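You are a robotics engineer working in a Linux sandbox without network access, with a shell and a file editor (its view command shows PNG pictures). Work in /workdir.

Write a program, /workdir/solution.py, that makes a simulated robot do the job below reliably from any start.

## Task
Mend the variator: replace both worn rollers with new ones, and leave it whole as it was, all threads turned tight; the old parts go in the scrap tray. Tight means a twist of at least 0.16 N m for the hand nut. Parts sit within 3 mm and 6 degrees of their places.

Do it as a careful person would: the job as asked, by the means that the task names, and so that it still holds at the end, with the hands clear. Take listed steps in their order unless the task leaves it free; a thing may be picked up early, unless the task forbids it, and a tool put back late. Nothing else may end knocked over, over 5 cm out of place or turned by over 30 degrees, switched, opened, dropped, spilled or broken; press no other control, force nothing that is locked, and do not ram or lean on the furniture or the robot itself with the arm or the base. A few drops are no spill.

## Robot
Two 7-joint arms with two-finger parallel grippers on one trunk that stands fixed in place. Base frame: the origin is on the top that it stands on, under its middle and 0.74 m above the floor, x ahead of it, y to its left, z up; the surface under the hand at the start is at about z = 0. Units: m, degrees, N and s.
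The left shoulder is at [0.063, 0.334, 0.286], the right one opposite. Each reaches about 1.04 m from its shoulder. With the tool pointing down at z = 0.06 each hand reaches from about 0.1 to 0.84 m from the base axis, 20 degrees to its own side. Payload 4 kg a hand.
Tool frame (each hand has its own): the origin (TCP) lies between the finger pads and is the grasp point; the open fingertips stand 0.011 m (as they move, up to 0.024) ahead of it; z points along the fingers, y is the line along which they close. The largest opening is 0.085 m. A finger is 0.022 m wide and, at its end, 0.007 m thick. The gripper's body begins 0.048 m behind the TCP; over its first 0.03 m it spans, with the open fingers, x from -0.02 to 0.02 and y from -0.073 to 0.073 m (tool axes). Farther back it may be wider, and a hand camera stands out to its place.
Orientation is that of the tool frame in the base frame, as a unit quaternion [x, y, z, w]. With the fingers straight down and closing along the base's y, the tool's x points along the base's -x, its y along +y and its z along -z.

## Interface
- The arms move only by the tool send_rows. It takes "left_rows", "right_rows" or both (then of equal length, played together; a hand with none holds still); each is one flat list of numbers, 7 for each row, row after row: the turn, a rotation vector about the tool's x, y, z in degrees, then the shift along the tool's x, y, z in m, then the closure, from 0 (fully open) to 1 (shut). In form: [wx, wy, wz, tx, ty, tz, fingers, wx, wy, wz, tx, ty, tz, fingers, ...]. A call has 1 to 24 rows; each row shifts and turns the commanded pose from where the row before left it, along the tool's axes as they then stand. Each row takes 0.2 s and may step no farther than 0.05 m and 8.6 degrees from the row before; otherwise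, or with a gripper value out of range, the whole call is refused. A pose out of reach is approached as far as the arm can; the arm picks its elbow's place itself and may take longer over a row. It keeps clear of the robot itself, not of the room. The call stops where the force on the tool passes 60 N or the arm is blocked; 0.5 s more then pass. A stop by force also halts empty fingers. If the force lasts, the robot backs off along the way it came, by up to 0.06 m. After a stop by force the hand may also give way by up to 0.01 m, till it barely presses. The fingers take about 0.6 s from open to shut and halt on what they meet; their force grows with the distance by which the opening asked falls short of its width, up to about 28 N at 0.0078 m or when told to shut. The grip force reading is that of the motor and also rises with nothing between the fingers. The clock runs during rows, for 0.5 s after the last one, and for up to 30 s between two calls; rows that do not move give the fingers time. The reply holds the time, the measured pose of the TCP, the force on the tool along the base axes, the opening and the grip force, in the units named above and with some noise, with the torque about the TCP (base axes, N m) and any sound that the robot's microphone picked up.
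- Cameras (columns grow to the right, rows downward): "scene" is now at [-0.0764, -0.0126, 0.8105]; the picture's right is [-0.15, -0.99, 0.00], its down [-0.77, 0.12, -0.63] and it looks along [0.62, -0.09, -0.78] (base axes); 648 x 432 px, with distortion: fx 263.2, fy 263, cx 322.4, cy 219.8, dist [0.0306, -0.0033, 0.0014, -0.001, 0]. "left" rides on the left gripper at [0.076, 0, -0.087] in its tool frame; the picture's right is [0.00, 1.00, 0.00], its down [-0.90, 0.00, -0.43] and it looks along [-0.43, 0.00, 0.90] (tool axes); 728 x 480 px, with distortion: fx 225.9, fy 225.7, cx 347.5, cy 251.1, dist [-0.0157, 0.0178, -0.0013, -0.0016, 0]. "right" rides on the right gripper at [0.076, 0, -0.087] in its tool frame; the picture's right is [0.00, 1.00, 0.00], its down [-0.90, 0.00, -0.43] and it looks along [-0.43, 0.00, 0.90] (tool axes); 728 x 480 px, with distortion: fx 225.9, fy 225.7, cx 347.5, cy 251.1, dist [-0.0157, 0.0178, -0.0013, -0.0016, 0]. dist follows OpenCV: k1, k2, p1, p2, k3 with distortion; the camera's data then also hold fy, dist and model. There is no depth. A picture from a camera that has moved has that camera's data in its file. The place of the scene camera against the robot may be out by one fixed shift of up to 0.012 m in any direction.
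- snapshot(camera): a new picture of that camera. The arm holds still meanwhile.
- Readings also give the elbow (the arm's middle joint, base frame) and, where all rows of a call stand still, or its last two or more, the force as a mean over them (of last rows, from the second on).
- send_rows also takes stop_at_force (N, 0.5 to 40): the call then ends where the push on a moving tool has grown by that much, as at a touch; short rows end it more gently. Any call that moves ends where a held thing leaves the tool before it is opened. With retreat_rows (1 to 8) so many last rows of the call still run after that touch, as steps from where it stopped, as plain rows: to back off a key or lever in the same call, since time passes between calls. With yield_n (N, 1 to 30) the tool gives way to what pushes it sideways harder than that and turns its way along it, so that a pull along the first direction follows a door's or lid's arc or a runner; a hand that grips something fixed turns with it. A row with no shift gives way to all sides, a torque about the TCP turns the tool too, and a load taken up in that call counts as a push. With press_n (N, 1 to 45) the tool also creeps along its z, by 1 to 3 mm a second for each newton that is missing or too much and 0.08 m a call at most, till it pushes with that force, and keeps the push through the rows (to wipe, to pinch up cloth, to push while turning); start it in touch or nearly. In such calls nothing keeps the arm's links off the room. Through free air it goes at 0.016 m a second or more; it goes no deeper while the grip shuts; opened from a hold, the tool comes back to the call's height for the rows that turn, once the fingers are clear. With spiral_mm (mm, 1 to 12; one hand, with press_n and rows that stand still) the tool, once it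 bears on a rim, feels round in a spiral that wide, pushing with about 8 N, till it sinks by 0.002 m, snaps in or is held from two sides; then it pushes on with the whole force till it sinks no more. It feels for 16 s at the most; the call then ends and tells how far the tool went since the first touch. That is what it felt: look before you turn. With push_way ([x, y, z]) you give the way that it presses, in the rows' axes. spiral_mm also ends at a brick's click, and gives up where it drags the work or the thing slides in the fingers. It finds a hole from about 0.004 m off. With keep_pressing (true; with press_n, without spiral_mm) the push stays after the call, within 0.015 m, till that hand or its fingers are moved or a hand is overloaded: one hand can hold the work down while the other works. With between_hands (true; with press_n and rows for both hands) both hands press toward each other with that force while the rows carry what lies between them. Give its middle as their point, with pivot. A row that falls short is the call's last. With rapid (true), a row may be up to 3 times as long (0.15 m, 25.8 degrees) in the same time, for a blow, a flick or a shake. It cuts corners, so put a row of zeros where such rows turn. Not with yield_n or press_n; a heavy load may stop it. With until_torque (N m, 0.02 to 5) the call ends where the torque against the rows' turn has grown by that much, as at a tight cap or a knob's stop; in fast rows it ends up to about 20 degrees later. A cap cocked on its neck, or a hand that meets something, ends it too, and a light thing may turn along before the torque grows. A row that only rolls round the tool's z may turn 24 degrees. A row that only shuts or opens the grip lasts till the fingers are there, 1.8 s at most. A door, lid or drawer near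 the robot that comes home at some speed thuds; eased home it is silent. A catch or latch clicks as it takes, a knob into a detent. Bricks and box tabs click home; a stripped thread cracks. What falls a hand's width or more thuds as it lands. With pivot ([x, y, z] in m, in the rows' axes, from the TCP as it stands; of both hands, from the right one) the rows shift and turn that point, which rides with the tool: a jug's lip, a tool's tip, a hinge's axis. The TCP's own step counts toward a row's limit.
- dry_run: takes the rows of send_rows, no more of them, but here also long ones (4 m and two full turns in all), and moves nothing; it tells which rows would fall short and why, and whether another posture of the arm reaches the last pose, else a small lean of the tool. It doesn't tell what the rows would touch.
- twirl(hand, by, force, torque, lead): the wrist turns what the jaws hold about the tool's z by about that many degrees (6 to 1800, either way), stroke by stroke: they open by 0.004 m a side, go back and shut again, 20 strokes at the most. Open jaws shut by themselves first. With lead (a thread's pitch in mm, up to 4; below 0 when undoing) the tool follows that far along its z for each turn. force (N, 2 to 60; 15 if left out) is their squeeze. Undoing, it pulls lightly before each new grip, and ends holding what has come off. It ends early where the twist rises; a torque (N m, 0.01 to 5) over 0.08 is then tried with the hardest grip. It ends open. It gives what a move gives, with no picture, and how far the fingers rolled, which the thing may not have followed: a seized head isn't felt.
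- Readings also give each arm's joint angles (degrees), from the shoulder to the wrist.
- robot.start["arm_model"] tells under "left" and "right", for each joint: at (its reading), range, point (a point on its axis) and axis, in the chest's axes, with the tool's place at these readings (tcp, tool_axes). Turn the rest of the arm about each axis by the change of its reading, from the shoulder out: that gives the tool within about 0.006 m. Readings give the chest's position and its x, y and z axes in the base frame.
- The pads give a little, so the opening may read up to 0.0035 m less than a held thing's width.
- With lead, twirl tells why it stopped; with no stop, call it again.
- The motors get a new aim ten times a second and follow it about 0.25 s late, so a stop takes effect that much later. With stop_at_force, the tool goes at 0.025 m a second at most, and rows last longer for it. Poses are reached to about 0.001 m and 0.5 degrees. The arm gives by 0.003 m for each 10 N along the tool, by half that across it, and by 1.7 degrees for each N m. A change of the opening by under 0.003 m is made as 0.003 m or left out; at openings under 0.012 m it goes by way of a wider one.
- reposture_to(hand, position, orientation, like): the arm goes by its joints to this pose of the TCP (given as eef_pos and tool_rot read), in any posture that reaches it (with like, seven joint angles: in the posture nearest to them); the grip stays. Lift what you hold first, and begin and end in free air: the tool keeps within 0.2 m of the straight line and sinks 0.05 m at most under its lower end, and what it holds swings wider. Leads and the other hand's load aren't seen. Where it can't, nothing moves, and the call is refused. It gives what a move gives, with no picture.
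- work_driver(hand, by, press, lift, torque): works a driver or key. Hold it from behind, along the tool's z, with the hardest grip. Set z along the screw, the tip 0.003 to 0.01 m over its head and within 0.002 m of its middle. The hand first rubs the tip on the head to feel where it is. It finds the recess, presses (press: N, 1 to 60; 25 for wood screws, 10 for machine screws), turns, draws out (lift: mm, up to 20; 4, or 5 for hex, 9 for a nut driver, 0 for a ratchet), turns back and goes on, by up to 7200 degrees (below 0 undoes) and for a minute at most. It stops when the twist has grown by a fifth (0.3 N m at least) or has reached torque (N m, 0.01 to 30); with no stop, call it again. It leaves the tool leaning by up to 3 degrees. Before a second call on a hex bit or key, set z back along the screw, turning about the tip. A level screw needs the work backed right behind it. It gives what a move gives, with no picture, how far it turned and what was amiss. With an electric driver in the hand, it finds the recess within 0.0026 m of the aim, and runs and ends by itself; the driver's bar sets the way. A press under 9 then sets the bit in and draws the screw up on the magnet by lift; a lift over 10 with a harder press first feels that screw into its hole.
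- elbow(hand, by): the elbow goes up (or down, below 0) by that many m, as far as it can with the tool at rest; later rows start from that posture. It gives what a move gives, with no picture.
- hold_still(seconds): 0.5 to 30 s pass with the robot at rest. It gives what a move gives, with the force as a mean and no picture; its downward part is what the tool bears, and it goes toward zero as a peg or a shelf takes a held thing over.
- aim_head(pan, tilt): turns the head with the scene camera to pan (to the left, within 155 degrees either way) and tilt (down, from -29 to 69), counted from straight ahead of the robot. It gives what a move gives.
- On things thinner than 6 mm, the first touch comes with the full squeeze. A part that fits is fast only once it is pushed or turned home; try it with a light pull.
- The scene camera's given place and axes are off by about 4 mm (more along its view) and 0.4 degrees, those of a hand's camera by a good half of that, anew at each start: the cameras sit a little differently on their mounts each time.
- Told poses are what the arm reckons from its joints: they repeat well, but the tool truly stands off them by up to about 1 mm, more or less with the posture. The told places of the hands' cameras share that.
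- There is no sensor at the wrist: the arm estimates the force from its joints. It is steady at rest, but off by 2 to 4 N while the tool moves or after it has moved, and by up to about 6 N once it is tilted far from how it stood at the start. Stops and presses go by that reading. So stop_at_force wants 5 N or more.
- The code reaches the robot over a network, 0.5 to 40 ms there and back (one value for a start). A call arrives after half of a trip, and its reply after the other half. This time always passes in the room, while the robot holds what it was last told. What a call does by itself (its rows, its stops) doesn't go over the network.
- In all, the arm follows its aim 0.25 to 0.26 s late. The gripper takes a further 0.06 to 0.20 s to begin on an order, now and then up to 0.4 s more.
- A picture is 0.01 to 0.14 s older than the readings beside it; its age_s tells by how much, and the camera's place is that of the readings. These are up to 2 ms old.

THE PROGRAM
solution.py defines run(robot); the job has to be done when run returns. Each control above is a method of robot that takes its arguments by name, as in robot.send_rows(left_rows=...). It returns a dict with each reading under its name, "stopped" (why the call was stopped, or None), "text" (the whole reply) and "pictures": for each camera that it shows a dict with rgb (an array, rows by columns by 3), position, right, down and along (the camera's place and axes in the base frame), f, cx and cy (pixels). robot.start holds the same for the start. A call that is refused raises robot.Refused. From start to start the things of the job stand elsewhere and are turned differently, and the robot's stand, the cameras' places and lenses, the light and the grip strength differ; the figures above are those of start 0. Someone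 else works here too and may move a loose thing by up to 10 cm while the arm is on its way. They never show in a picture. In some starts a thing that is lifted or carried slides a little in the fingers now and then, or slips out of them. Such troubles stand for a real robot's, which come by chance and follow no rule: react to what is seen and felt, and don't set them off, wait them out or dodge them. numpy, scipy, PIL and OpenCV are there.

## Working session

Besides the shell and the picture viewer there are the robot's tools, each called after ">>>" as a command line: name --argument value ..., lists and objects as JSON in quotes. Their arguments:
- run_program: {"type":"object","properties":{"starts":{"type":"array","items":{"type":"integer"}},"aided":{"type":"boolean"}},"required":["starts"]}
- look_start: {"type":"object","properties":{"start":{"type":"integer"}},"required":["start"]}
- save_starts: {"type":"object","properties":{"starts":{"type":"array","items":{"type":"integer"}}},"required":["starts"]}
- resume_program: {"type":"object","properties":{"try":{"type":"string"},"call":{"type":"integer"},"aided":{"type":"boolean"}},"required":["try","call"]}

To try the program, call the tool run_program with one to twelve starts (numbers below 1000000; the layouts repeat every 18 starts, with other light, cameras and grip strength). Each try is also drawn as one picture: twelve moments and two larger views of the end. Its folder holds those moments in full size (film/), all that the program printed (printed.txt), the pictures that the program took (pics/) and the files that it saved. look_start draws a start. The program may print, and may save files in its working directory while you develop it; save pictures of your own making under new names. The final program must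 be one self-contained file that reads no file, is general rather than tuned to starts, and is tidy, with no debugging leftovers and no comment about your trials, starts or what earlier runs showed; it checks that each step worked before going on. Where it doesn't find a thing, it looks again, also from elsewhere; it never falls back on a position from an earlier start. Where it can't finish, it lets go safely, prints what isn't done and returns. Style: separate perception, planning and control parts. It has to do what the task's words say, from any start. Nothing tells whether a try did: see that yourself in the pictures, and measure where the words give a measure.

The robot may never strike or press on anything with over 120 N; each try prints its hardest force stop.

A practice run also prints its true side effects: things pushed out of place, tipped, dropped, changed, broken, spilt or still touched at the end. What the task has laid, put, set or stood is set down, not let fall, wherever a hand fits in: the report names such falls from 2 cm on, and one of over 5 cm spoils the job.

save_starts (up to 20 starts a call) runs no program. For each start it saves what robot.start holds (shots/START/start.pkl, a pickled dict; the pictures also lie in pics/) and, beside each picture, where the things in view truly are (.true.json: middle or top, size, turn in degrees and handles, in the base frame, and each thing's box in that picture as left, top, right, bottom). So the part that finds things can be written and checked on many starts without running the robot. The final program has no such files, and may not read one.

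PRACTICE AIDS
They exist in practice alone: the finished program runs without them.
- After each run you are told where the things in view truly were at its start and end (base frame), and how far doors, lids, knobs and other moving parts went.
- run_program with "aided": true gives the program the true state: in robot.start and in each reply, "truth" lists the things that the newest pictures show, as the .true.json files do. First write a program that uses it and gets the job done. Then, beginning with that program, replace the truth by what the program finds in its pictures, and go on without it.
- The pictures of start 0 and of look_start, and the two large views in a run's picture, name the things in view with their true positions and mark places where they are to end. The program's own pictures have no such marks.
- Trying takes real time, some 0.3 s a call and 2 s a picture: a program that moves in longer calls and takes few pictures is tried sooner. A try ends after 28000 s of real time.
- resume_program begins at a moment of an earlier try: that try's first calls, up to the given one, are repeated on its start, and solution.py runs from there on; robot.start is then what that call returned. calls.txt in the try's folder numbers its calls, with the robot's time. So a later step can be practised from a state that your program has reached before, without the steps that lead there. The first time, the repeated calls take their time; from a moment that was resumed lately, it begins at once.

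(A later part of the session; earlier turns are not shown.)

```bash
cd /workdir; cat src/a_model.py src/b_view.py
```

```text
"""Mend the variator: take it apart, swap the worn rollers for new ones, and build it up again.

The right hand does the work and sees with its own camera. The file has five parts: what the
hand and the parts look like, perception, planning, control, and the job itself.
Units are metres and degrees, in the robot's base frame unless stated otherwise.
"""
import functools
import itertools
import math
from dataclasses import dataclass

import cv2
import numpy as np
from scipy.optimize import least_squares
from scipy.spatial.transform import Rotation as Rot

# ======================================================================================
# Models of the hand and of the parts
# ======================================================================================

UP = np.array([0.0, 0.0, 1.0])
FULL_GAP = 0.0851
CAMERA_AHEAD = 0.076        # the hand camera's place along the tool's x ...
CAMERA_ABOVE = 0.087        # ... and behind the TCP
BOARD_Z = 0.009


class Failure(Exception):
    """A step of the job could not be done."""


def at(xy, z):
    return np.array([xy[0], xy[1], z], float)


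def heading(degrees):
    return np.array([math.cos(math.radians(degrees)), math.sin(math.radians(degrees)), 0.0])


def bearing(vector):
    return math.degrees(math.atan2(vector[1], vector[0]))


def wrap(degrees, period=360.0):
    return (degrees + period / 2) % period - period / 2


def apart(a, b):
    """Distance as seen from above."""
    return math.hypot(a[0] - b[0], a[1] - b[1])


def turn(axis, degrees):
    return Rot.from_euler(axis, degrees, degrees=True).as_matrix()


@dataclass
class Pose:
    """Place and axes of a body."""
    p: np.ndarray
    R: np.ndarray

    def __call__(self, points):
        return np.asarray(points) @ self.R.T + self.p

    def __mul__(self, other):
        return Pose(self(other.p), self.R @ other.R)

    def inverse(self):
        return Pose(-self.R.T @ self.p, self.R.T)

    @property
    def axis(self):
        return self.R[:, 2]

    @property
    def spin(self):
        return bearing(self.R[:, 0])

    @property
    def tilt(self):
        """Angle between the body's axis and the vertical, either way up."""
        return math.degrees(math.acos(min(1.0, abs(self.R[2, 2]))))


def upright(p, spin=0.0):
    return Pose(np.array(p, float), turn('z', spin))


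def lying(p, axis_bearing):
    return Pose(np.array(p, float), turn('z', axis_bearing) @ turn('y', 90))


def tool_axes(yaw, lean=0.0):
    """Fingers down; the camera on the side that bears yaw + 180; a lean above 0 lifts the camera."""
    return turn('z', yaw) @ turn('y', 180 + lean)


@dataclass
class Tool:
    """A pose of the TCP. The yaw is not wrapped: it follows the wrist joint."""
    p: np.ndarray
    yaw: float
    lean: float = 0.0

    @property
    def pose(self):
        return Pose(self.p, tool_axes(self.yaw, self.lean))

    def raised(self, by):
        return Tool(self.p + by * UP, self.yaw, self.lean)

    def at_height(self, z):
        return Tool(at(self.p, z), self.yaw, self.lean)

    def toward(self, other, share):
        return Tool(self.p + share * (other.p - self.p), self.yaw + share * (other.yaw - self.yaw),
                    self.lean + share * (other.lean - self.lean))


def tip_reach(gap):
    """How far the fingertips stand ahead of the TCP."""
    return 0.024 - 0.013 * (gap / FULL_GAP) ** 2.4


def hand_blocks(gap):
    """The fingers and the palm, each as two rectangles (x0, x1, y0, y1, z) in the tool frame."""
    tip, half = tip_reach(gap), gap / 2
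    finger = [(0.011, half, half + 0.007, tip), (0.011, half, half + 0.008, tip - 0.022),
              (0.013, half, half + 0.020, tip - 0.038), (0.019, half + 0.001, half + 0.029, tip - 0.050),
              (0.020, 0.008, 0.062 + 0.13 * gap, -0.070)]
    blocks = []
    for side in (1, -1):
        sections = [(-x, x, side * y0, side * y1, z) for x, y0, y1, z in finger]
        blocks += list(zip(sections, sections[1:]))
    return blocks + [((-0.020, 0.020, -0.035, 0.035, -0.051), (-0.038, 0.038, -0.045, 0.045, -0.085))]


ARM_BLOCKS = [((-0.039, 0.039, -0.039, 0.039, -0.085), (-0.039, 0.039, -0.039, 0.039, -0.20)),
              ((-0.047, 0.047, -0.047, 0.047, -0.20), (-0.047, 0.047, -0.047, 0.047, -0.35)),
              ((0.045, 0.100, -0.048, 0.048, -0.078), (0.045, 0.100, -0.048, 0.048, -0.16))]


def corners(*rectangles):
    return np.array([(x, y, z) for x0, x1, y0, y1, z in rectangles for x in (x0, x1) for y in (y0, y1)])


def revolve(*rings, count=48):
    """Points on circles (radius, height) about the z axis."""
    a = np.linspace(0, 2 * math.pi, count, endpoint=False)
    return np.vstack([np.c_[r * np.cos(a), r * np.sin(a), np.full(count, z)] for r, z in rings])


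@dataclass(eq=False)
class Part:
    """A round part. Its origin is the middle of its underside; that of a roller is its very middle."""
    name: str
    colour: str
    rings: list             # (radius, height) of the circles that make its outline; the last is the upper rim
    marks: list             # further circles that show as edges
    height: float           # of its top over the origin
    width: float = 0.0      # where the fingers take it
    grip: float = 0.0       # height of the TCP over the origin then
    seat: float = 0.0       # height of the origin in the whole variator
    middle: float = 0.0     # height of its very middle over the origin, for one that can roll

    def __post_init__(self):
        self.radius, self.rim = self.rings[-1]
        self.outline = revolve(*self.rings, count=96 if self.radius > 0.03 else 32)
        self.shapes = [(self.outline, self.colour)] + [(revolve(mark), '') for mark in self.marks]


NUT = Part('hand nut', 'red', [(0.0175, 0.0016), (0.01765, 0.0175)], [(0.0177, 0.0173), (0.0068, 0.0176)],
           0.018, width=0.036, grip=0.0245, seat=0.143, middle=0.009)
WASHER = Part('washer', 'steel', [(0.0168, 0.0057)], [(0.0098, 0.0058)], 0.006, width=0.034, grip=0.0235, seat=0.137)
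COVER = Part('dust cover', 'yellow', [(0.072, 0.0), (0.072, 0.030)], [], 0.041, width=0.028, grip=0.054, seat=0.096)
PLATE = Part('ramp plate', 'black', [(0.0621, 0.0019)], [], 0.0245, width=0.030, grip=0.0365, seat=0.100)
PULLEY = Part('sliding pulley', '', [(0.0697, 0.0363)], [(0.067, 0.0365), (0.0257, 0.0295)], 0.046, seat=0.066)
SPINDLE = Part('spindle', '', [(0.005, 0.0155)], [(0.0083, 0.0003)], 0.015, seat=0.140)
NEW_ROLLER = Part('new roller', 'green', [(0.0114, -0.009), (0.0114, 0.009)], [], 0.0115, width=0.018)
WORN_ROLLER = Part('worn roller', 'brown', [(0.011, -0.009), (0.011, 0.009)], [], 0.0115, width=0.018)
ROLLERS = (NEW_ROLLER, WORN_ROLLER)

SPINDLE_TOP = SPINDLE.seat + SPINDLE.height
THREAD_PITCH = 0.002
STAND_HALF = 0.070
STAND_TOP = 0.022
CHANNELS = 6
ROLLER_CIRCLE = 0.0385      # the rollers' distance from the spindle ...
ROLLER_Z = 0.093            # ... and their height in the pulley
STRAY_Z = 0.096             # about the height of one that has fallen beside its channel
WALL_Z = 0.094              # top of the channels' walls ...
WALL_SIDE = 0.0115          # ... and their distance from a channel's middle
POST_CIRCLE = 0.061         # the pulley's three guide posts ...
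POST_Z = 0.112              # ... and their top
SHOE_CIRCLE = 0.056         # the ramp plate's guide shoes, in its own frame
SHOE_Z = 0.012
TRAY_FLOOR = 0.004          # over what the tray stands on


@dataclass
class Box:
    """A rectangular thing. Its origin is the middle of its underside."""
    colour: str
    half: np.ndarray
    height: float
    rounding: float         # radius of its corners ...
    taper: float = 0.0      # ... and by how much it is smaller below

    def __post_init__(self):
        arcs = revolve((self.rounding - self.taper, 0), (self.rounding, self.height), count=16) @ turn('z', 11.25)
        self.shapes = [(arcs + np.sign(arcs) * at(self.half - self.rounding, 0), self.colour)]

    def beyond(self, points):
        """How far points, in the box's own frame, lie outside it as seen from above; below 0 inside."""
        return (np.abs(points[..., :2]) - self.half).max(-1)


BOARD = Box('board', np.array([0.350, 0.165]), BOARD_Z, 0.001)
TRAY = Box('yellow', np.array([0.055, 0.050]), 0.030, 0.006, 0.0013)


# ======================================================================================
# Perception
# ======================================================================================

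BOARD_COLOUR = np.array([1.28, 1.0, 0.63])


class View:
    """One picture with its camera model, a mask of the hand, and colour classes."""

    def __init__(self, picture, gap=None, tool=None, mount=np.zeros(6), gain=np.ones(3)):
        self.rgb = picture['rgb']
        self.smooth = cv2.GaussianBlur(self.rgb.astype(np.float32), (0, 0), 0.7)
        self.told = Pose(np.array(picture['position'], float),
                         np.array([picture['right'], picture['down'], picture['along']], float).T)
        self.focal = np.array([picture['f'], picture.get('fy', picture['f'])])
        self.centre = np.array([picture['cx'], picture['cy']])
        self.dist = np.array(picture.get('dist', np.zeros(5)), float)
        self.gap, self.tool = gap, tool
        self.adjust(mount, gain)

    def place(self, mount):
        """Correct the told place of the camera by a shift and a turn in its own axes."""
        self.camera = self.told * Pose(mount[:3], Rot.from_rotvec(mount[3:]).as_matrix())

    def adjust(self, mount, gain):
        self.place(mount)
        self.gain, self.masks = gain, {}
        self.clear = np.ones(self.rgb.shape[:2], np.float32)
        if self.tool is not None:
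            for block in hand_blocks(self.gap):
                self.hide(self.tool(corners(*block)), 2)

    def hide(self, points, margin):
        """Leave a convex body out of the picture, with a margin in pixels."""
        hull = cv2.convexHull(self.project(points, True).astype(np.int32))
        cv2.fillConvexPoly(self.clear, hull, 0)
        cv2.polylines(self.clear, [hull], True, 0, 2 * margin + 1)
        self.masks = {}

    def project(self, points, far_out=False):
        """Pixels of points. Points well outside the field of view go to (-999, -999)."""
        c = (np.asarray(points) - self.camera.p) @ self.camera.R
        depth = np.maximum(c[..., 2], 1e-3)
        x, y = c[..., 0] / depth, c[..., 1] / depth
        k1, k2, p1, p2, k3 = self.dist
        r2 = np.minimum(x * x + y * y, 4.5)
        k = 1 + r2 * (k1 + r2 * (k2 + r2 * k3))
        uv = np.stack([x * k + 2 * p1 * x * y + p2 * (r2 + 2 * x * x),
                       y * k + 2 * p2 * x * y + p1 * (r2 + 2 * y * y)], -1) * self.focal + self.centre
        return uv if far_out else np.where(((r2 < 4.5) & (c[..., 2] > 1e-3))[..., None], uv, -999.0)

    def on_level(self, uv, z):
        """Where the rays of these pixels meet the level z."""
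        plain = cv2.undistortPoints(((np.reshape(uv, (-1, 1, 2)) - self.centre) / self.focal), np.eye(3), self.dist)
        rays = np.c_[plain.reshape(-1, 2), np.ones(len(plain))] @ self.camera.R.T
        return self.camera.p + rays * ((z - self.camera.p[2]) / np.minimum(rays[:, 2], -1e-3))[:, None]

    def read(self, image, uv):
        """Values of an image at pixels of any array shape; zero outside the picture."""
        flat = np.reshape(uv, (-1, uv.shape[-2], 2)).astype(np.float32)
        return cv2.remap(image, flat, None, cv2.INTER_LINEAR).reshape(uv.shape[:-1] + image.shape[2:])

    def share(self, colour, points):
        """The share of the visible ones among these points that have a colour; 0 if few are visible."""
        uv = self.project(points)
        seen = self.read(self.clear, uv).sum(-1)
        return self.read(self.mask(colour), uv).sum(-1) / np.maximum(seen, 0.2 * uv.shape[-2])

    def mask(self, colour):
        if colour not in self.masks:
            red, green, blue = cv2.split(self.smooth * self.gain.astype(np.float32) + 2)
            r, b = red / green, blue / green
            glare = self.smooth > 238
            rule = {'red': lambda: (r > 1.9) & (red > 30) | glare[..., 0] & (r > 1.25) & (b > 0.78),
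                    'green': lambda: (r < 0.85) & (b < 0.95) & (green > 14),
                    'brown': lambda: (r > 1.5) & (r < 2.6) & (b < 0.8) & (red > 25),
                    'yellow': lambda: (r > 1.0) & (r < 1.7) & (b < 0.52) & (red > 40) | glare[..., 1] & (b < 0.85),
                    'board': lambda: (r > 1.12) & (r < 1.45) & (b > 0.52) & (b < 0.675) & (red > 40),
                    'steel': lambda: (r > 0.85) & (r < 1.3) & (b > 0.76) & (b < 1.3),
                    'black': lambda: (r > 0.8) & (r < 1.35) & (b > 0.8) & (b < 1.4) & (green < 130),
                    'vivid': lambda: np.minimum(np.minimum(r, b), 1) < 0.6 * np.maximum(r, 1)}[colour]
            self.masks[colour] = rule().astype(np.float32) * self.clear
        return self.masks[colour]

    def blobs(self, colour, z, least):
        """Place on the level z and area of each patch of a colour that is larger than `least` square metres."""
        mask = cv2.morphologyEx(self.mask(colour).astype(np.uint8), cv2.MORPH_OPEN, np.ones((2, 2), np.uint8))
        _, _, stats, middles = cv2.connectedComponentsWithStats(mask)
        found = []
        for pixels, uv in zip(stats[1:, cv2.CC_STAT_AREA], middles[1:]):
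            if pixels >= 12:
                p = self.on_level(uv, z)[0]
                sight = p - self.camera.p
                area = pixels * (sight @ self.camera.axis) ** 3 / np.linalg.norm(sight) / self.focal[0] ** 2
                if area > least:
                    found.append((p, area))
        return found


class Grid:
    """A square of cells on a level plane."""

    def __init__(self, middle, half, cell):
        self.cell, self.count = cell, 2 * int(half / cell) + 1
        self.origin = np.array(middle[:2]) - cell * (self.count // 2)

    def points(self, z):
        steps = np.arange(self.count) * self.cell
        x, y = np.meshgrid(self.origin[0] + steps, self.origin[1] + steps)
        return np.stack([x, y, np.full_like(x, z)], -1)

    def index(self, points):
        return np.rint((np.asarray(points)[..., :2] - self.origin) / self.cell).astype(np.int32)

    def peak(self, score):
        _, best, _, where = cv2.minMaxLoc(score)
        return self.origin + self.cell * np.array(where), best


def correlate(image, kernel):
    return cv2.filter2D(image.astype(np.float32), -1, kernel.astype(np.float32), borderType=cv2.BORDER_CONSTANT)


def spot_round(view, part, base, middle, half):
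    """Look in a square for an upright part at the height `base`: its rim, filled with its colour."""
    cell = max(part.radius / 30, half / 200, 0.001)
    grid = Grid(middle, half + part.radius, cell)
    uv = view.project(grid.points(base + part.rim))
    top, clear = view.read(view.smooth, uv), view.read(view.clear, uv)
    inner = cv2.erode(clear, np.ones((3, 3)))
    gx, gy = cv2.Sobel(top, -1, 1, 0), cv2.Sobel(top, -1, 0, 1)
    weight = inner / ((gx * gx + gy * gy).sum(2) + 45.0 ** 2)
    steps = np.arange(-int(part.radius / cell) - 2, int(part.radius / cell) + 3) * cell
    x, y = np.meshgrid(steps, steps)
    r, angle = np.hypot(x, y), np.arctan2(y, x)
    ring = np.exp(-((r - part.radius) / cell) ** 2)
    edge = (correlate((gx * gx - gy * gy).sum(2) * weight, ring * np.cos(2 * angle))
            + correlate(2 * (gx * gy).sum(2) * weight, ring * np.sin(2 * angle)))
    score = np.maximum(edge, 0) / np.maximum(correlate(inner, ring), 0.55 * ring.sum())
    if part.colour:
        face = (r > 0.62 * part.radius) & (r < 0.92 * part.radius)
        fill = correlate(view.read(view.mask(part.colour), uv), face)
        score *= fill / np.maximum(correlate(clear, face), 0.5 * face.sum())
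    xy, best = grid.peak(score)
    return upright(at(xy, base)), best


def spot_box(views, box, base, middle, half):
    """Look in a square for a box at the height `base`: its colour inside its upper edge, and not outside."""
    cell, size = math.sqrt(box.half.max()) / 65, float(np.linalg.norm(box.half))
    grid = Grid(middle, half + size, cell)
    coloured = seen = 0
    for view in views:
        uv = view.project(grid.points(base + 0.6 * box.height))
        coloured, seen = coloured + view.read(view.mask(box.colour), uv), seen + view.read(view.clear, uv)
    evidence = (2 * coloured - seen) / np.maximum(seen, 1)
    spots = Grid((0, 0), size + 6 * cell, cell).points(0)
    found = []
    for spin in np.arange(-90, 90, math.degrees(2.5 * cell / size)):
        beyond = box.beyond(spots @ turn('z', spin))
        scores = [sign * correlate(evidence, band) / np.maximum(correlate(np.minimum(seen, 1), band), 0.45 * band.sum())
                  for sign, band in ((1, (beyond < 0) & (beyond > -5 * cell)), (-1, (beyond > cell) & (beyond < 5 * cell)))]
        xy, score = grid.peak((scores[0] + scores[1]) / 2)
        found.append((upright(at(xy, base), spin), score))
    return max(found, key=lambda f: f[1])


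def silhouette(view, pose, shape):
    """Evenly spread points of a convex shape (in its own frame) on its outline, and their normals."""
    uv = view.project(pose(shape), True)
    hull = cv2.convexHull(uv.astype(np.float32), returnPoints=False)[:, 0]
    hull = np.r_[hull, hull[0]]
    run = np.r_[0, np.cumsum(np.linalg.norm(np.diff(uv[hull], axis=0), axis=1))]
    spots = np.linspace(0, run[-1], int(np.clip(run[-1] / 2.5, 24, 160)), endpoint=False)
    points = np.stack([np.interp(spots, run, shape[hull, k]) for k in range(3)], -1)
    along = np.diff(uv[hull], axis=0)[np.searchsorted(run, spots, 'right') - 1]
    normals = np.c_[along[:, 1], -along[:, 0]] / np.linalg.norm(along, axis=1)[:, None]
    return points, normals


def trace_outline(view, pose, shape, colour, window):
    """Match a shape's outline with edges no farther than `window` pixels from it.

    Gives the outline's points that have an edge, their normals, the edges' pixels, and the
    number of points that were free to be seen (at least two fifths of all).
    """
    points, normals = silhouette(view, pose, shape)
    uv = view.project(pose(points))
    steps = np.arange(-window - 2, window + 2.01, 0.25)
    line = uv[:, None] + steps[None, :, None] * normals[:, None]
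    values, clear = view.read(view.smooth, line), view.read(view.clear, line)
    contrast = np.linalg.norm(values[:, 12:-4] - values[:, 4:-12], axis=2)
    merit = contrast * np.exp(-0.5 * (steps[8:-8] / window) ** 2) * (np.minimum(clear[:, :-16], clear[:, 16:]) > 0.5)
    if colour:
        inside = view.read(view.mask(colour), line)
        merit = merit * (0.05 + inside[:, :-16] * (1.2 - inside[:, 16:]))
    crest = np.zeros(contrast.shape, bool)
    crest[:, 1:-1] = (contrast[:, 1:-1] >= contrast[:, :-2]) & (contrast[:, 1:-1] > contrast[:, 2:])
    merit = merit * crest
    rows, best = np.arange(len(uv)), np.clip(merit.argmax(1), 1, merit.shape[1] - 2)
    a, b, c = (contrast[rows, best + k] for k in (-1, 0, 1))
    offsets = steps[8:-8][best] + 0.125 * (a - c) / np.minimum(a - 2 * b + c, -1e-6)
    good = (merit[rows, best] > 4) & (b > 8)
    free = max((clear[:, len(steps) // 2] > 0.5).sum(), 0.4 * len(uv))
    return points[good], normals[good], (uv + offsets[:, None] * normals)[good], free


def misfit(view, pose, trace):
    points, normals, edges, _ = trace
    return ((view.project(pose(points), True) - edges) * normals).sum(1)


def fit_pose(views, part, guess, slack, windows=(7, 4, 2), frame=np.eye(3)):
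    """Fit a part to its edges in the views.

    `slack` tells how far the pose may be from the guess: three shifts and three turns, along
    the axes of `frame`. Gives the pose and the share of the outline that lies on an edge.
    """
    scale = np.r_[slack[:3], np.radians(slack[3:])]

    def posed(x):
        step = x * scale
        return Pose(guess.p + frame @ step[:3], Rot.from_rotvec(frame @ step[3:]).as_matrix() @ guess.R)

    def residuals(x):
        pose = posed(x)
        return np.concatenate([misfit(view, pose, trace) for view, trace in traces])

    x = np.zeros(6)
    for window in windows:
        shapes = part.shapes if window <= 4 else part.shapes[:1]
        traces = [(view, trace_outline(view, posed(x), *shape, window)) for view in views for shape in shapes]
        r = residuals(x)
        if len(r) < 8:
            return guess, 0.0
        slopes = np.stack([(residuals(x + 1e-3 * e) - r) * 1e3 for e in np.eye(6)], -1)
        step = np.zeros(6)
        for softness in np.geomspace(window, 0.2 * window, 6):
            weights = 1 / (1 + ((r + slopes @ step) / softness) ** 2) ** 2
            step = -np.linalg.solve(slopes.T @ (weights[:, None] * slopes) + np.eye(6), slopes.T @ (weights * r) + x)
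        x = x + step
    return posed(x), float((np.abs(residuals(x)) < 1.0).sum() / sum(trace[3] for _, trace in traces))
```

```bash
cd /workdir; cat src/c_find.py
```

```text
def fit_flat(view, part, base, middle, half):
    """The best pose of an upright part at the height `base` within a square, and how well it fits."""
    guess, score = spot_round(view, part, base, middle, half)
    if score < 0.25:
        return guess, 0.0
    return fit_pose([view], part, guess, [0.003, 0.003, 0.0003, 0.2, 0.2, 0.01], (7, 4, 2) if part.colour else (3, 2, 2))


def find_seated(view, part, middle, half):
    """The pose of a part that sits on the spindle, within a square, or None."""
    pose, quality = fit_flat(view, part, part.seat, middle, half)
    return pose if quality > 0.5 else None


def sits_at(view, part, seated):
    """Whether a view shows a part in this pose on the spindle."""
    if part is PLATE:
        return view.share('black', seated(revolve((0.033, 0.012), (0.045, 0.008)))) > 0.5 and plate_spin(view, seated) is not None
    pose, quality = fit_pose([view], part, seated, [0.0015, 0.0015, 0.0015, 1, 1, 0.01], (5, 3, 2))
    colour = view.share(part.colour, pose(revolve((0.8 * part.radius, part.rim))))
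    log('is_on', part.name, pose, quality, colour)  # DEV
    return quality > 0.5 and colour > 0.4 and apart(pose.p, seated.p) < 0.003 and abs(pose.p[2] - seated.p[2]) < 0.0035


def find_spindle(view, near):
    """The spindle's place, from its tip and shoulder, given that of a part that sits round it."""
    guess = upright(at(near, SPINDLE.seat))
    pose, quality = fit_pose([view], SPINDLE, guess, [0.001, 0.001, 0.0001, 0.01, 0.01, 0.01], (3, 2, 2))
    return (pose if quality > 0.4 else guess).p[:2]


def find_variator(views, middle, half):
    """The place of the whole variator, by its cover with the nut on top, or None."""
    best, place = 0.2, None
    for view in views:
        cover, score = spot_round(view, COVER, COVER.seat, middle, half)
        nut = view.share('red', upright(at(cover.p, NUT.seat))(revolve((0.004, 0.012), (0.013, 0.018))))
        if score > best and nut > 0.2:
            best, place = score, cover.p[:2]
    return place


def calibrate_camera(views, near):
    """Find how the hand camera sits on its mount, from views of the variator from several sides.

    Gives the correction of the mount and the variator's place, or None if the views disagree.
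    """
    traces = []
    for view in views:
        guess, _ = spot_round(view, COVER, COVER.seat, near, 0.04)
        pose, quality = fit_pose([view], COVER, guess, [0.004, 0.004, 0.005, 1, 1, 0.01], (9, 5, 3, 2))
        if quality > 0.5:
            traces.append((view, COVER, trace_outline(view, pose, COVER.outline, COVER.colour, 2)))
    if len(traces) < 3:
        return None
    views = [view for view, _, _ in traces]
    scale = np.r_[[0.003] * 3, np.radians([0.25] * 3), 0.05, 0.05]

    def seated(part, x):
        return upright(at(near + x[6:] * scale[6:], part.seat))

    def residuals(x):
        for view in views:
            view.place(x[:6] * scale[:6])
        return np.concatenate([misfit(view, seated(part, x), trace) for view, part, trace in traces] + [x])

    x = np.zeros(8)
    for window in (3, 2, 2):
        x = least_squares(residuals, x, loss='soft_l1', f_scale=0.4, max_nfev=12).x
        residuals(x)
        traces = [(view, part, trace_outline(view, seated(part, x), part.outline, part.colour, window))
                  for view in views for part in (COVER, NUT)]
    for view, part, trace in traces:
        if part is COVER and (np.abs(misfit(view, seated(part, x), trace)) < 1.0).sum() < 0.5 * trace[3]:
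            return None
    return x[:6] * scale[:6], seated(COVER, x).p[:2]


def colour_gain(view, centre):
    """Gains that give the board round the variator its usual colour."""
    uv = view.project(upright(at(centre, BOARD_Z))(revolve((0.12, 0), (0.14, 0), (0.16, 0), count=90)))
    colours = view.read(view.smooth, uv)[view.read(view.clear, uv) > 0.5] + 2
    colours = colours / colours[:, 1:2]
    woody = colours[(colours[:, 0] > 1.1) & (colours[:, 0] < 1.5) & (colours[:, 2] > 0.5) & (colours[:, 2] < 0.74)]
    return BOARD_COLOUR / np.median(woody, axis=0) if len(woody) > 20 else np.ones(3)


@dataclass
class Board:
    """The work board: its pose, the cells with small rails on it, and the side where the leaflet stands."""
    pose: Pose
    rails: np.ndarray
    leaflet: np.ndarray

    def beyond(self, points):
        return BOARD.beyond(self.pose.inverse()(points))

    def toward_leaflet(self, points):
        """How far points lie past the board's edge on the leaflet's side."""
        if not self.leaflet.any():
            return np.full(np.shape(points)[:-1], -1.0)
        return self.pose.inverse()(points) @ self.leaflet - BOARD.half @ np.abs(self.leaflet[:2])

    def level(self, point):
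        return BOARD_Z if self.beyond(at(point, 0)) < 0 else 0.0


def find_board(views, centre):
    """The board that the variator stands on, or None. The first view has to be one from above."""
    guess, score = spot_box(views, BOARD, 0.0, centre, 0.3)
    log('board score', score)  # DEV
    if score < 0.4:
        return None
    pose, _ = fit_pose(views, BOARD, guess, [0.01, 0.01, 0.0001, 0.01, 0.01, 2], (14, 10, 7, 4, 2))
    board, view = Board(pose, np.zeros((0, 3)), np.zeros(3)), views[0]
    cells = Grid(pose.p, 0.45, 0.002).points(BOARD_Z)
    uv, outside = view.project(cells), board.beyond(cells)
    grey = np.log(view.read(view.smooth, uv).sum(2) + 10)
    wood = cv2.erode(view.read(view.mask('board'), uv), np.ones((3, 3)))
    lines = cv2.morphologyEx(grey, cv2.MORPH_BLACKHAT, np.ones((5, 5), np.uint8))
    board.rails = cells[(lines > 0.13) & (cv2.dilate(wood, np.ones((5, 5))) > 0.5) & (outside < -0.01)]
    paper = np.zeros(outside.shape, bool)
    for view in views:
        uv = view.project(cells)
        green = view.read(view.smooth, uv)[..., 1]
        usual = np.median(green[(view.read(view.mask('board'), uv) > 0.5) & (outside < 0)])
        paper |= (view.read(view.mask('steel'), uv) > 0.5) & (green > usual)
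    paper = pose.inverse()(cells[paper & (outside > 0) & (outside < 0.055)])
    sides = [(k, sign) for k in (0, 1) for sign in (1, -1)]
    counts = [(sign * paper[:, k] > BOARD.half[k]).sum() for k, sign in sides]
    log('paper', counts)  # DEV
    if max(counts) > 100:
        k, sign = sides[int(np.argmax(counts))]
        board.leaflet[k] = sign
    return board


def find_tray(view, board, middle, half):
    """The pose of the scrap tray's underside within a square, or None."""
    guess, score = spot_box([view], TRAY, BOARD_Z, middle, half)
    if score < 0.55 or board.beyond(guess.p) > 0.1 or board.toward_leaflet(guess.p) > 0:
        return None
    guesses = [upright(at(guess.p, board.level(guess.p)), guess.spin + a) for a in (0, 90)]
    fits = [fit_pose([view], TRAY, guess, [0.008, 0.008, 0.0005, 0.2, 0.2, 8], (14, 8, 4, 3, 2)) for guess in guesses]
    pose, quality = max(fits, key=lambda fit: fit[1])
    log('tray score', score, quality)  # DEV
    return pose if quality > 0.45 else None


def fit_rolling(view, part, place, level):
    """The pose of a roller or the nut that rests on `level` near a place, and how well it fits."""
    toward = bearing(view.camera.p - place)
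    guesses = [lying(at(place, level + part.radius) - part.middle * heading(way), way)
               for way in toward + np.arange(-75, 90, 30)]
    if part in ROLLERS:
        guesses.append(upright(at(place, level + part.width / 2)))
    slack = [0.004, 0.004, 0.0005, 1.5, 1.5, 15] if level <= BOARD_Z + 0.001 else [0.004, 0.004, 0.004, 8, 8, 15]
    fits = [fit_pose([view], part, guess, slack, (6, 4, 3, 2)) for guess in guesses]
    if part is NEW_ROLLER:
        fits = [(pose, quality * brass_agrees(view, pose)) for pose, quality in fits]
    return max(fits, key=lambda fit: fit[1])


def brass_agrees(view, pose):
    """How well the picture shows a new roller's brass core where the pose puts it, and nowhere else."""
    toward = view.camera.p - pose.p
    toward /= np.linalg.norm(toward)
    facing = toward @ pose.axis
    side = revolve((0.0114, -0.005), (0.0114, 0.0), (0.0114, 0.005), count=24)
    side = side[(side * [1, 1, 0]) @ pose.R.T @ toward > 0.0114 * 0.6 * math.sqrt(1 - facing ** 2)]
    green = view.share('green', pose(side)) if abs(facing) < 0.9 else 1.0
    core = revolve((0.002, math.copysign(0.009, facing)), (0.005, math.copysign(0.009, facing)), count=12)
    brass = 1 - view.share('green', pose(core)) if abs(facing) > 0.35 else 1.0
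    return 0.3 + 0.7 * green * brass


def fit_blobs(view, part, ground, middle, half):
    """For each patch of a part's colour within a square: the best pose of such a part on the ground, and its merit."""
    def borne(point, level):
        inner, outer = ground(point + revolve((0.002, 0), (0.007, 0), count=12)).reshape(2, -1).max(1)
        return max(inner, outer) == level and (inner == level or level > BOARD_Z + 0.001)

    camera, around, found = view.camera.p, revolve((0.008, 0), count=8), []
    for place, _ in view.blobs(part.colour, BOARD_Z + part.radius, 7e-5):
        sight = (place - camera) / (place[2] - camera[2])
        levels = np.unique(ground(place + np.outer(np.arange(-0.01, 0.16, 0.002), sight)[:, None] + around))
        fits = []
        for level in levels[levels < min(0.15, camera[2] - 0.06)]:
            rest = camera + (level + part.radius - camera[2]) * sight
            if (ground(rest + around) == level).any() and np.abs(rest[:2] - middle[:2]).max() < half:
                pose, merit = fit_rolling(view, part, rest, float(level))
                fits += [(pose, merit)] if borne(pose((0, 0, part.middle)), level) else []
        found += sorted(fits, key=lambda fit: fit[1])[-1:]
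    return found


def fit_tilted(view, part, ground, middle, half):
    """Poses, with their merits, of a round part that leans on something or lies on top of it."""
    levels = [level for level in (0.005, 0.015, 0.03, 0.05, 0.075, 0.1, 0.126, 0.14, 0.155) if level < view.camera.p[2] - 0.08]
    spotted = sorted((spot_round(view, part, level, middle, half) for level in levels), key=lambda spot: -spot[1])
    windows = (16, 11, 7, 4, 3, 2) if part.radius > 0.03 else (7, 5, 4, 3, 2)
    fits = [fit_pose([view], part, guess, [0.008, 0.008, 0.01, 8, 8, 0.01], windows) for guess, score in spotted[:4] if score > 0.1]
    return [(pose, quality - 0.1) for pose, quality in fits
            if abs((pose(part.outline)[:, 2] - ground(pose(part.outline))).min()) < 0.03 and shows_face(view, part, pose)]


def shows_face(view, part, pose):
    """Whether a round part's face has its colour; the open pulley has a like rim, but shows its rollers."""
    face = pose(revolve((0.65 * part.radius, part.rim), (0.85 * part.radius, part.rim)))
    return view.share(part.colour, face) > 0.65 and view.share('green', face) < 0.05


def find_loose(view, part, ground, middle, half):
    """Poses of the parts of a kind that lie about within a square. `ground` gives the height under points."""
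    if part in ROLLERS:
        least = 0.25 if part is NEW_ROLLER else 0.5     # nothing else is green, but much is brown
        fits = fit_blobs(view, part, ground, middle, half)
        log('blobs', part.name, fits)  # DEV
        return [pose for pose, merit in fits if merit > least]
    fits = []
    for level in (BOARD_Z, 0.0):
        pose, quality = fit_flat(view, part, level, middle, half)
        if abs(ground(pose.p) - level) < 0.001:
            if quality > 0.75:
                return [pose]
            fits.append((pose, quality))
    fits += fit_tilted(view, part, ground, middle, half)
    if part is NUT:
        fits += fit_blobs(view, part, ground, middle, half)
    log('loose', part.name, fits)  # DEV
    return [pose for pose, merit in sorted(fits, key=lambda fit: fit[1])[-1:] if merit > 0.5]


def pulley_spin(view, centre):
    """The bearing of one of the open pulley's channels, by the tops of their walls."""
    spins = np.arange(-30, 30, 0.25)
    along, across = np.meshgrid(np.linspace(0.034, 0.062, 12), [-0.002, 0, 0.002])
    walls = np.array([np.stack([along, across + side * WALL_SIDE, np.full_like(along, WALL_Z)], -1) @ turn('z', 60 * k).T
                      for k in range(CHANNELS) for side in (1, -1)])
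    uv = view.project(np.array([upright(at(centre, 0), spin)(walls) for spin in spins]))
    grey = (view.read(view.smooth, uv).sum(-1) * view.read(view.clear, uv).min(-2, keepdims=True)).mean(-1)
    ridge = np.sqrt(np.abs(grey[..., 1] - grey[..., 0])) + np.sqrt(np.abs(grey[..., 1] - grey[..., 2]))
    score = ridge.mean(1)
    return float(spins[np.argmax(sum(np.roll(score, k) for k in range(-3, 4)))])


def channel_pose(centre, angle):
    """The pose of a roller in the channel of this bearing."""
    return lying(at(centre, ROLLER_Z) + ROLLER_CIRCLE * heading(angle), angle + 90)


def channel_content(view, centre, angle):
    """The kind of roller that lies properly in a channel, between its walls, or None."""
    roller = upright(channel_pose(centre, angle).p, angle)
    back = roller([(x, y, 0.007) for x in np.linspace(-0.006, 0.006, 5) for y in np.linspace(-0.006, 0.006, 5)])
    walls = [roller([(x, y, 0.001) for x in np.linspace(-0.006, 0.006, 5)]) for y in (-0.0125, 0.0125)]
    for part in ROLLERS:
        if view.share(part.colour, back) > 0.6 and max(view.share(part.colour, wall) for wall in walls) < 0.5:
            return part
    return None


def find_strays(view, centre):
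    """Kind and rough pose of each roller in the grey, open pulley, as seen from overhead."""
    grid = Grid(centre, COVER.radius, 0.001)
    cells, found = grid.points(STRAY_Z), []
    vivid = view.read(np.maximum(view.mask('vivid'), view.mask('green')), view.project(cells))
    vivid[np.linalg.norm(cells[..., :2] - centre, axis=-1) > PULLEY.radius - 0.004] = 0
    while True:
        xy, score = grid.peak(cv2.GaussianBlur(vivid, (0, 0), 8))
        if score < 0.25:
            return found
        patch = (np.linalg.norm(cells[..., :2] - xy, axis=-1) < 0.016) & (vivid > 0)
        part = NEW_ROLLER if view.share('green', cells[patch]) > 0.2 else WORN_ROLLER
        found.append((part, lying(at(xy, STRAY_Z), bearing(xy - centre) + 90)))
        vivid[patch] = 0


def plate_spin(view, pose):
    """The bearing of one of the ramp plate's three pairs of white shoes, or None."""
    spins = np.arange(-60, 60, 0.25)
    along, across = np.meshgrid(SHOE_CIRCLE + np.linspace(-0.003, 0.003, 4), [-0.0095, -0.005, 0.005, 0.0095])
    pair = np.stack([along, across, np.full_like(along, SHOE_Z)], -1)
    level = Pose(pose.p, pose.R @ turn('z', -pose.spin))
    uv = view.project(level(np.array([[pair @ turn('z', spin + 120 * k).T for k in range(3)] for spin in spins])))
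    grey = np.log(view.read(view.smooth, uv)[..., 1].mean(-1) + 10)
    seen = view.read(view.clear, uv).min((-1, -2))
    score = ((np.minimum(grey[..., 1], grey[..., 2]) - (grey[..., 0] + grey[..., 3]) / 2) * seen).clip(0).sum(1)
    best = int(np.argmax(score))
    if score[best] < 0.35:
        return None
    near = np.arange(best - 10, best + 11)
    weights = (score[near % len(spins)] - 0.5 * score[best]).clip(0)
    return float(spins[0] + 0.25 * (near @ weights) / weights.sum())


def fit_held(view, part, guess):
    """The pose of a part between the fingers, where it may have slid or tipped, or None."""
    tipping = 0.01 if part in ROLLERS else 5.0 if part.radius > 0.03 else 2.0
    slack = [0.003, 0.0015, 0.003, 0.4, tipping, 0.01]
    best, merit = None, 0.45
    for slide in ([0, 0, 0], [0, 0, 0.004], [0.004, 0, 0], [-0.004, 0, 0], [0, 0, 0.008]):
        start = Pose(guess.p + view.tool.R @ slide, guess.R)
        pose, quality = fit_pose([view], part, start, slack, (8, 4, 3, 2), view.tool.R)
        if quality > merit:
            best, merit = pose, quality + 0.05
        if merit > 0.85:
            break
    spin = plate_spin(view, best) if part is PLATE and best is not None else None
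    return best if spin is None else Pose(best.p, best.R @ turn('z', wrap(spin - 30 - best.spin, 120)))


def scrap_in_tray(view, tray):
    """Rough poses of the worn rollers in the tray; two that touch make one patch of double size."""
    found = []
    for place, area in view.blobs('brown', tray.p[2] + TRAY_FLOOR + WORN_ROLLER.radius, 1.2e-4):
        if TRAY.beyond(tray.inverse()(place)) < -0.006:
            log('scrap area', area * 1e6)  # DEV
            found += [lying(place + shift * heading(tray.spin), tray.spin) for shift in ((0,) if area < 5.8e-4 else (-0.01, 0.01))]
    return found
```

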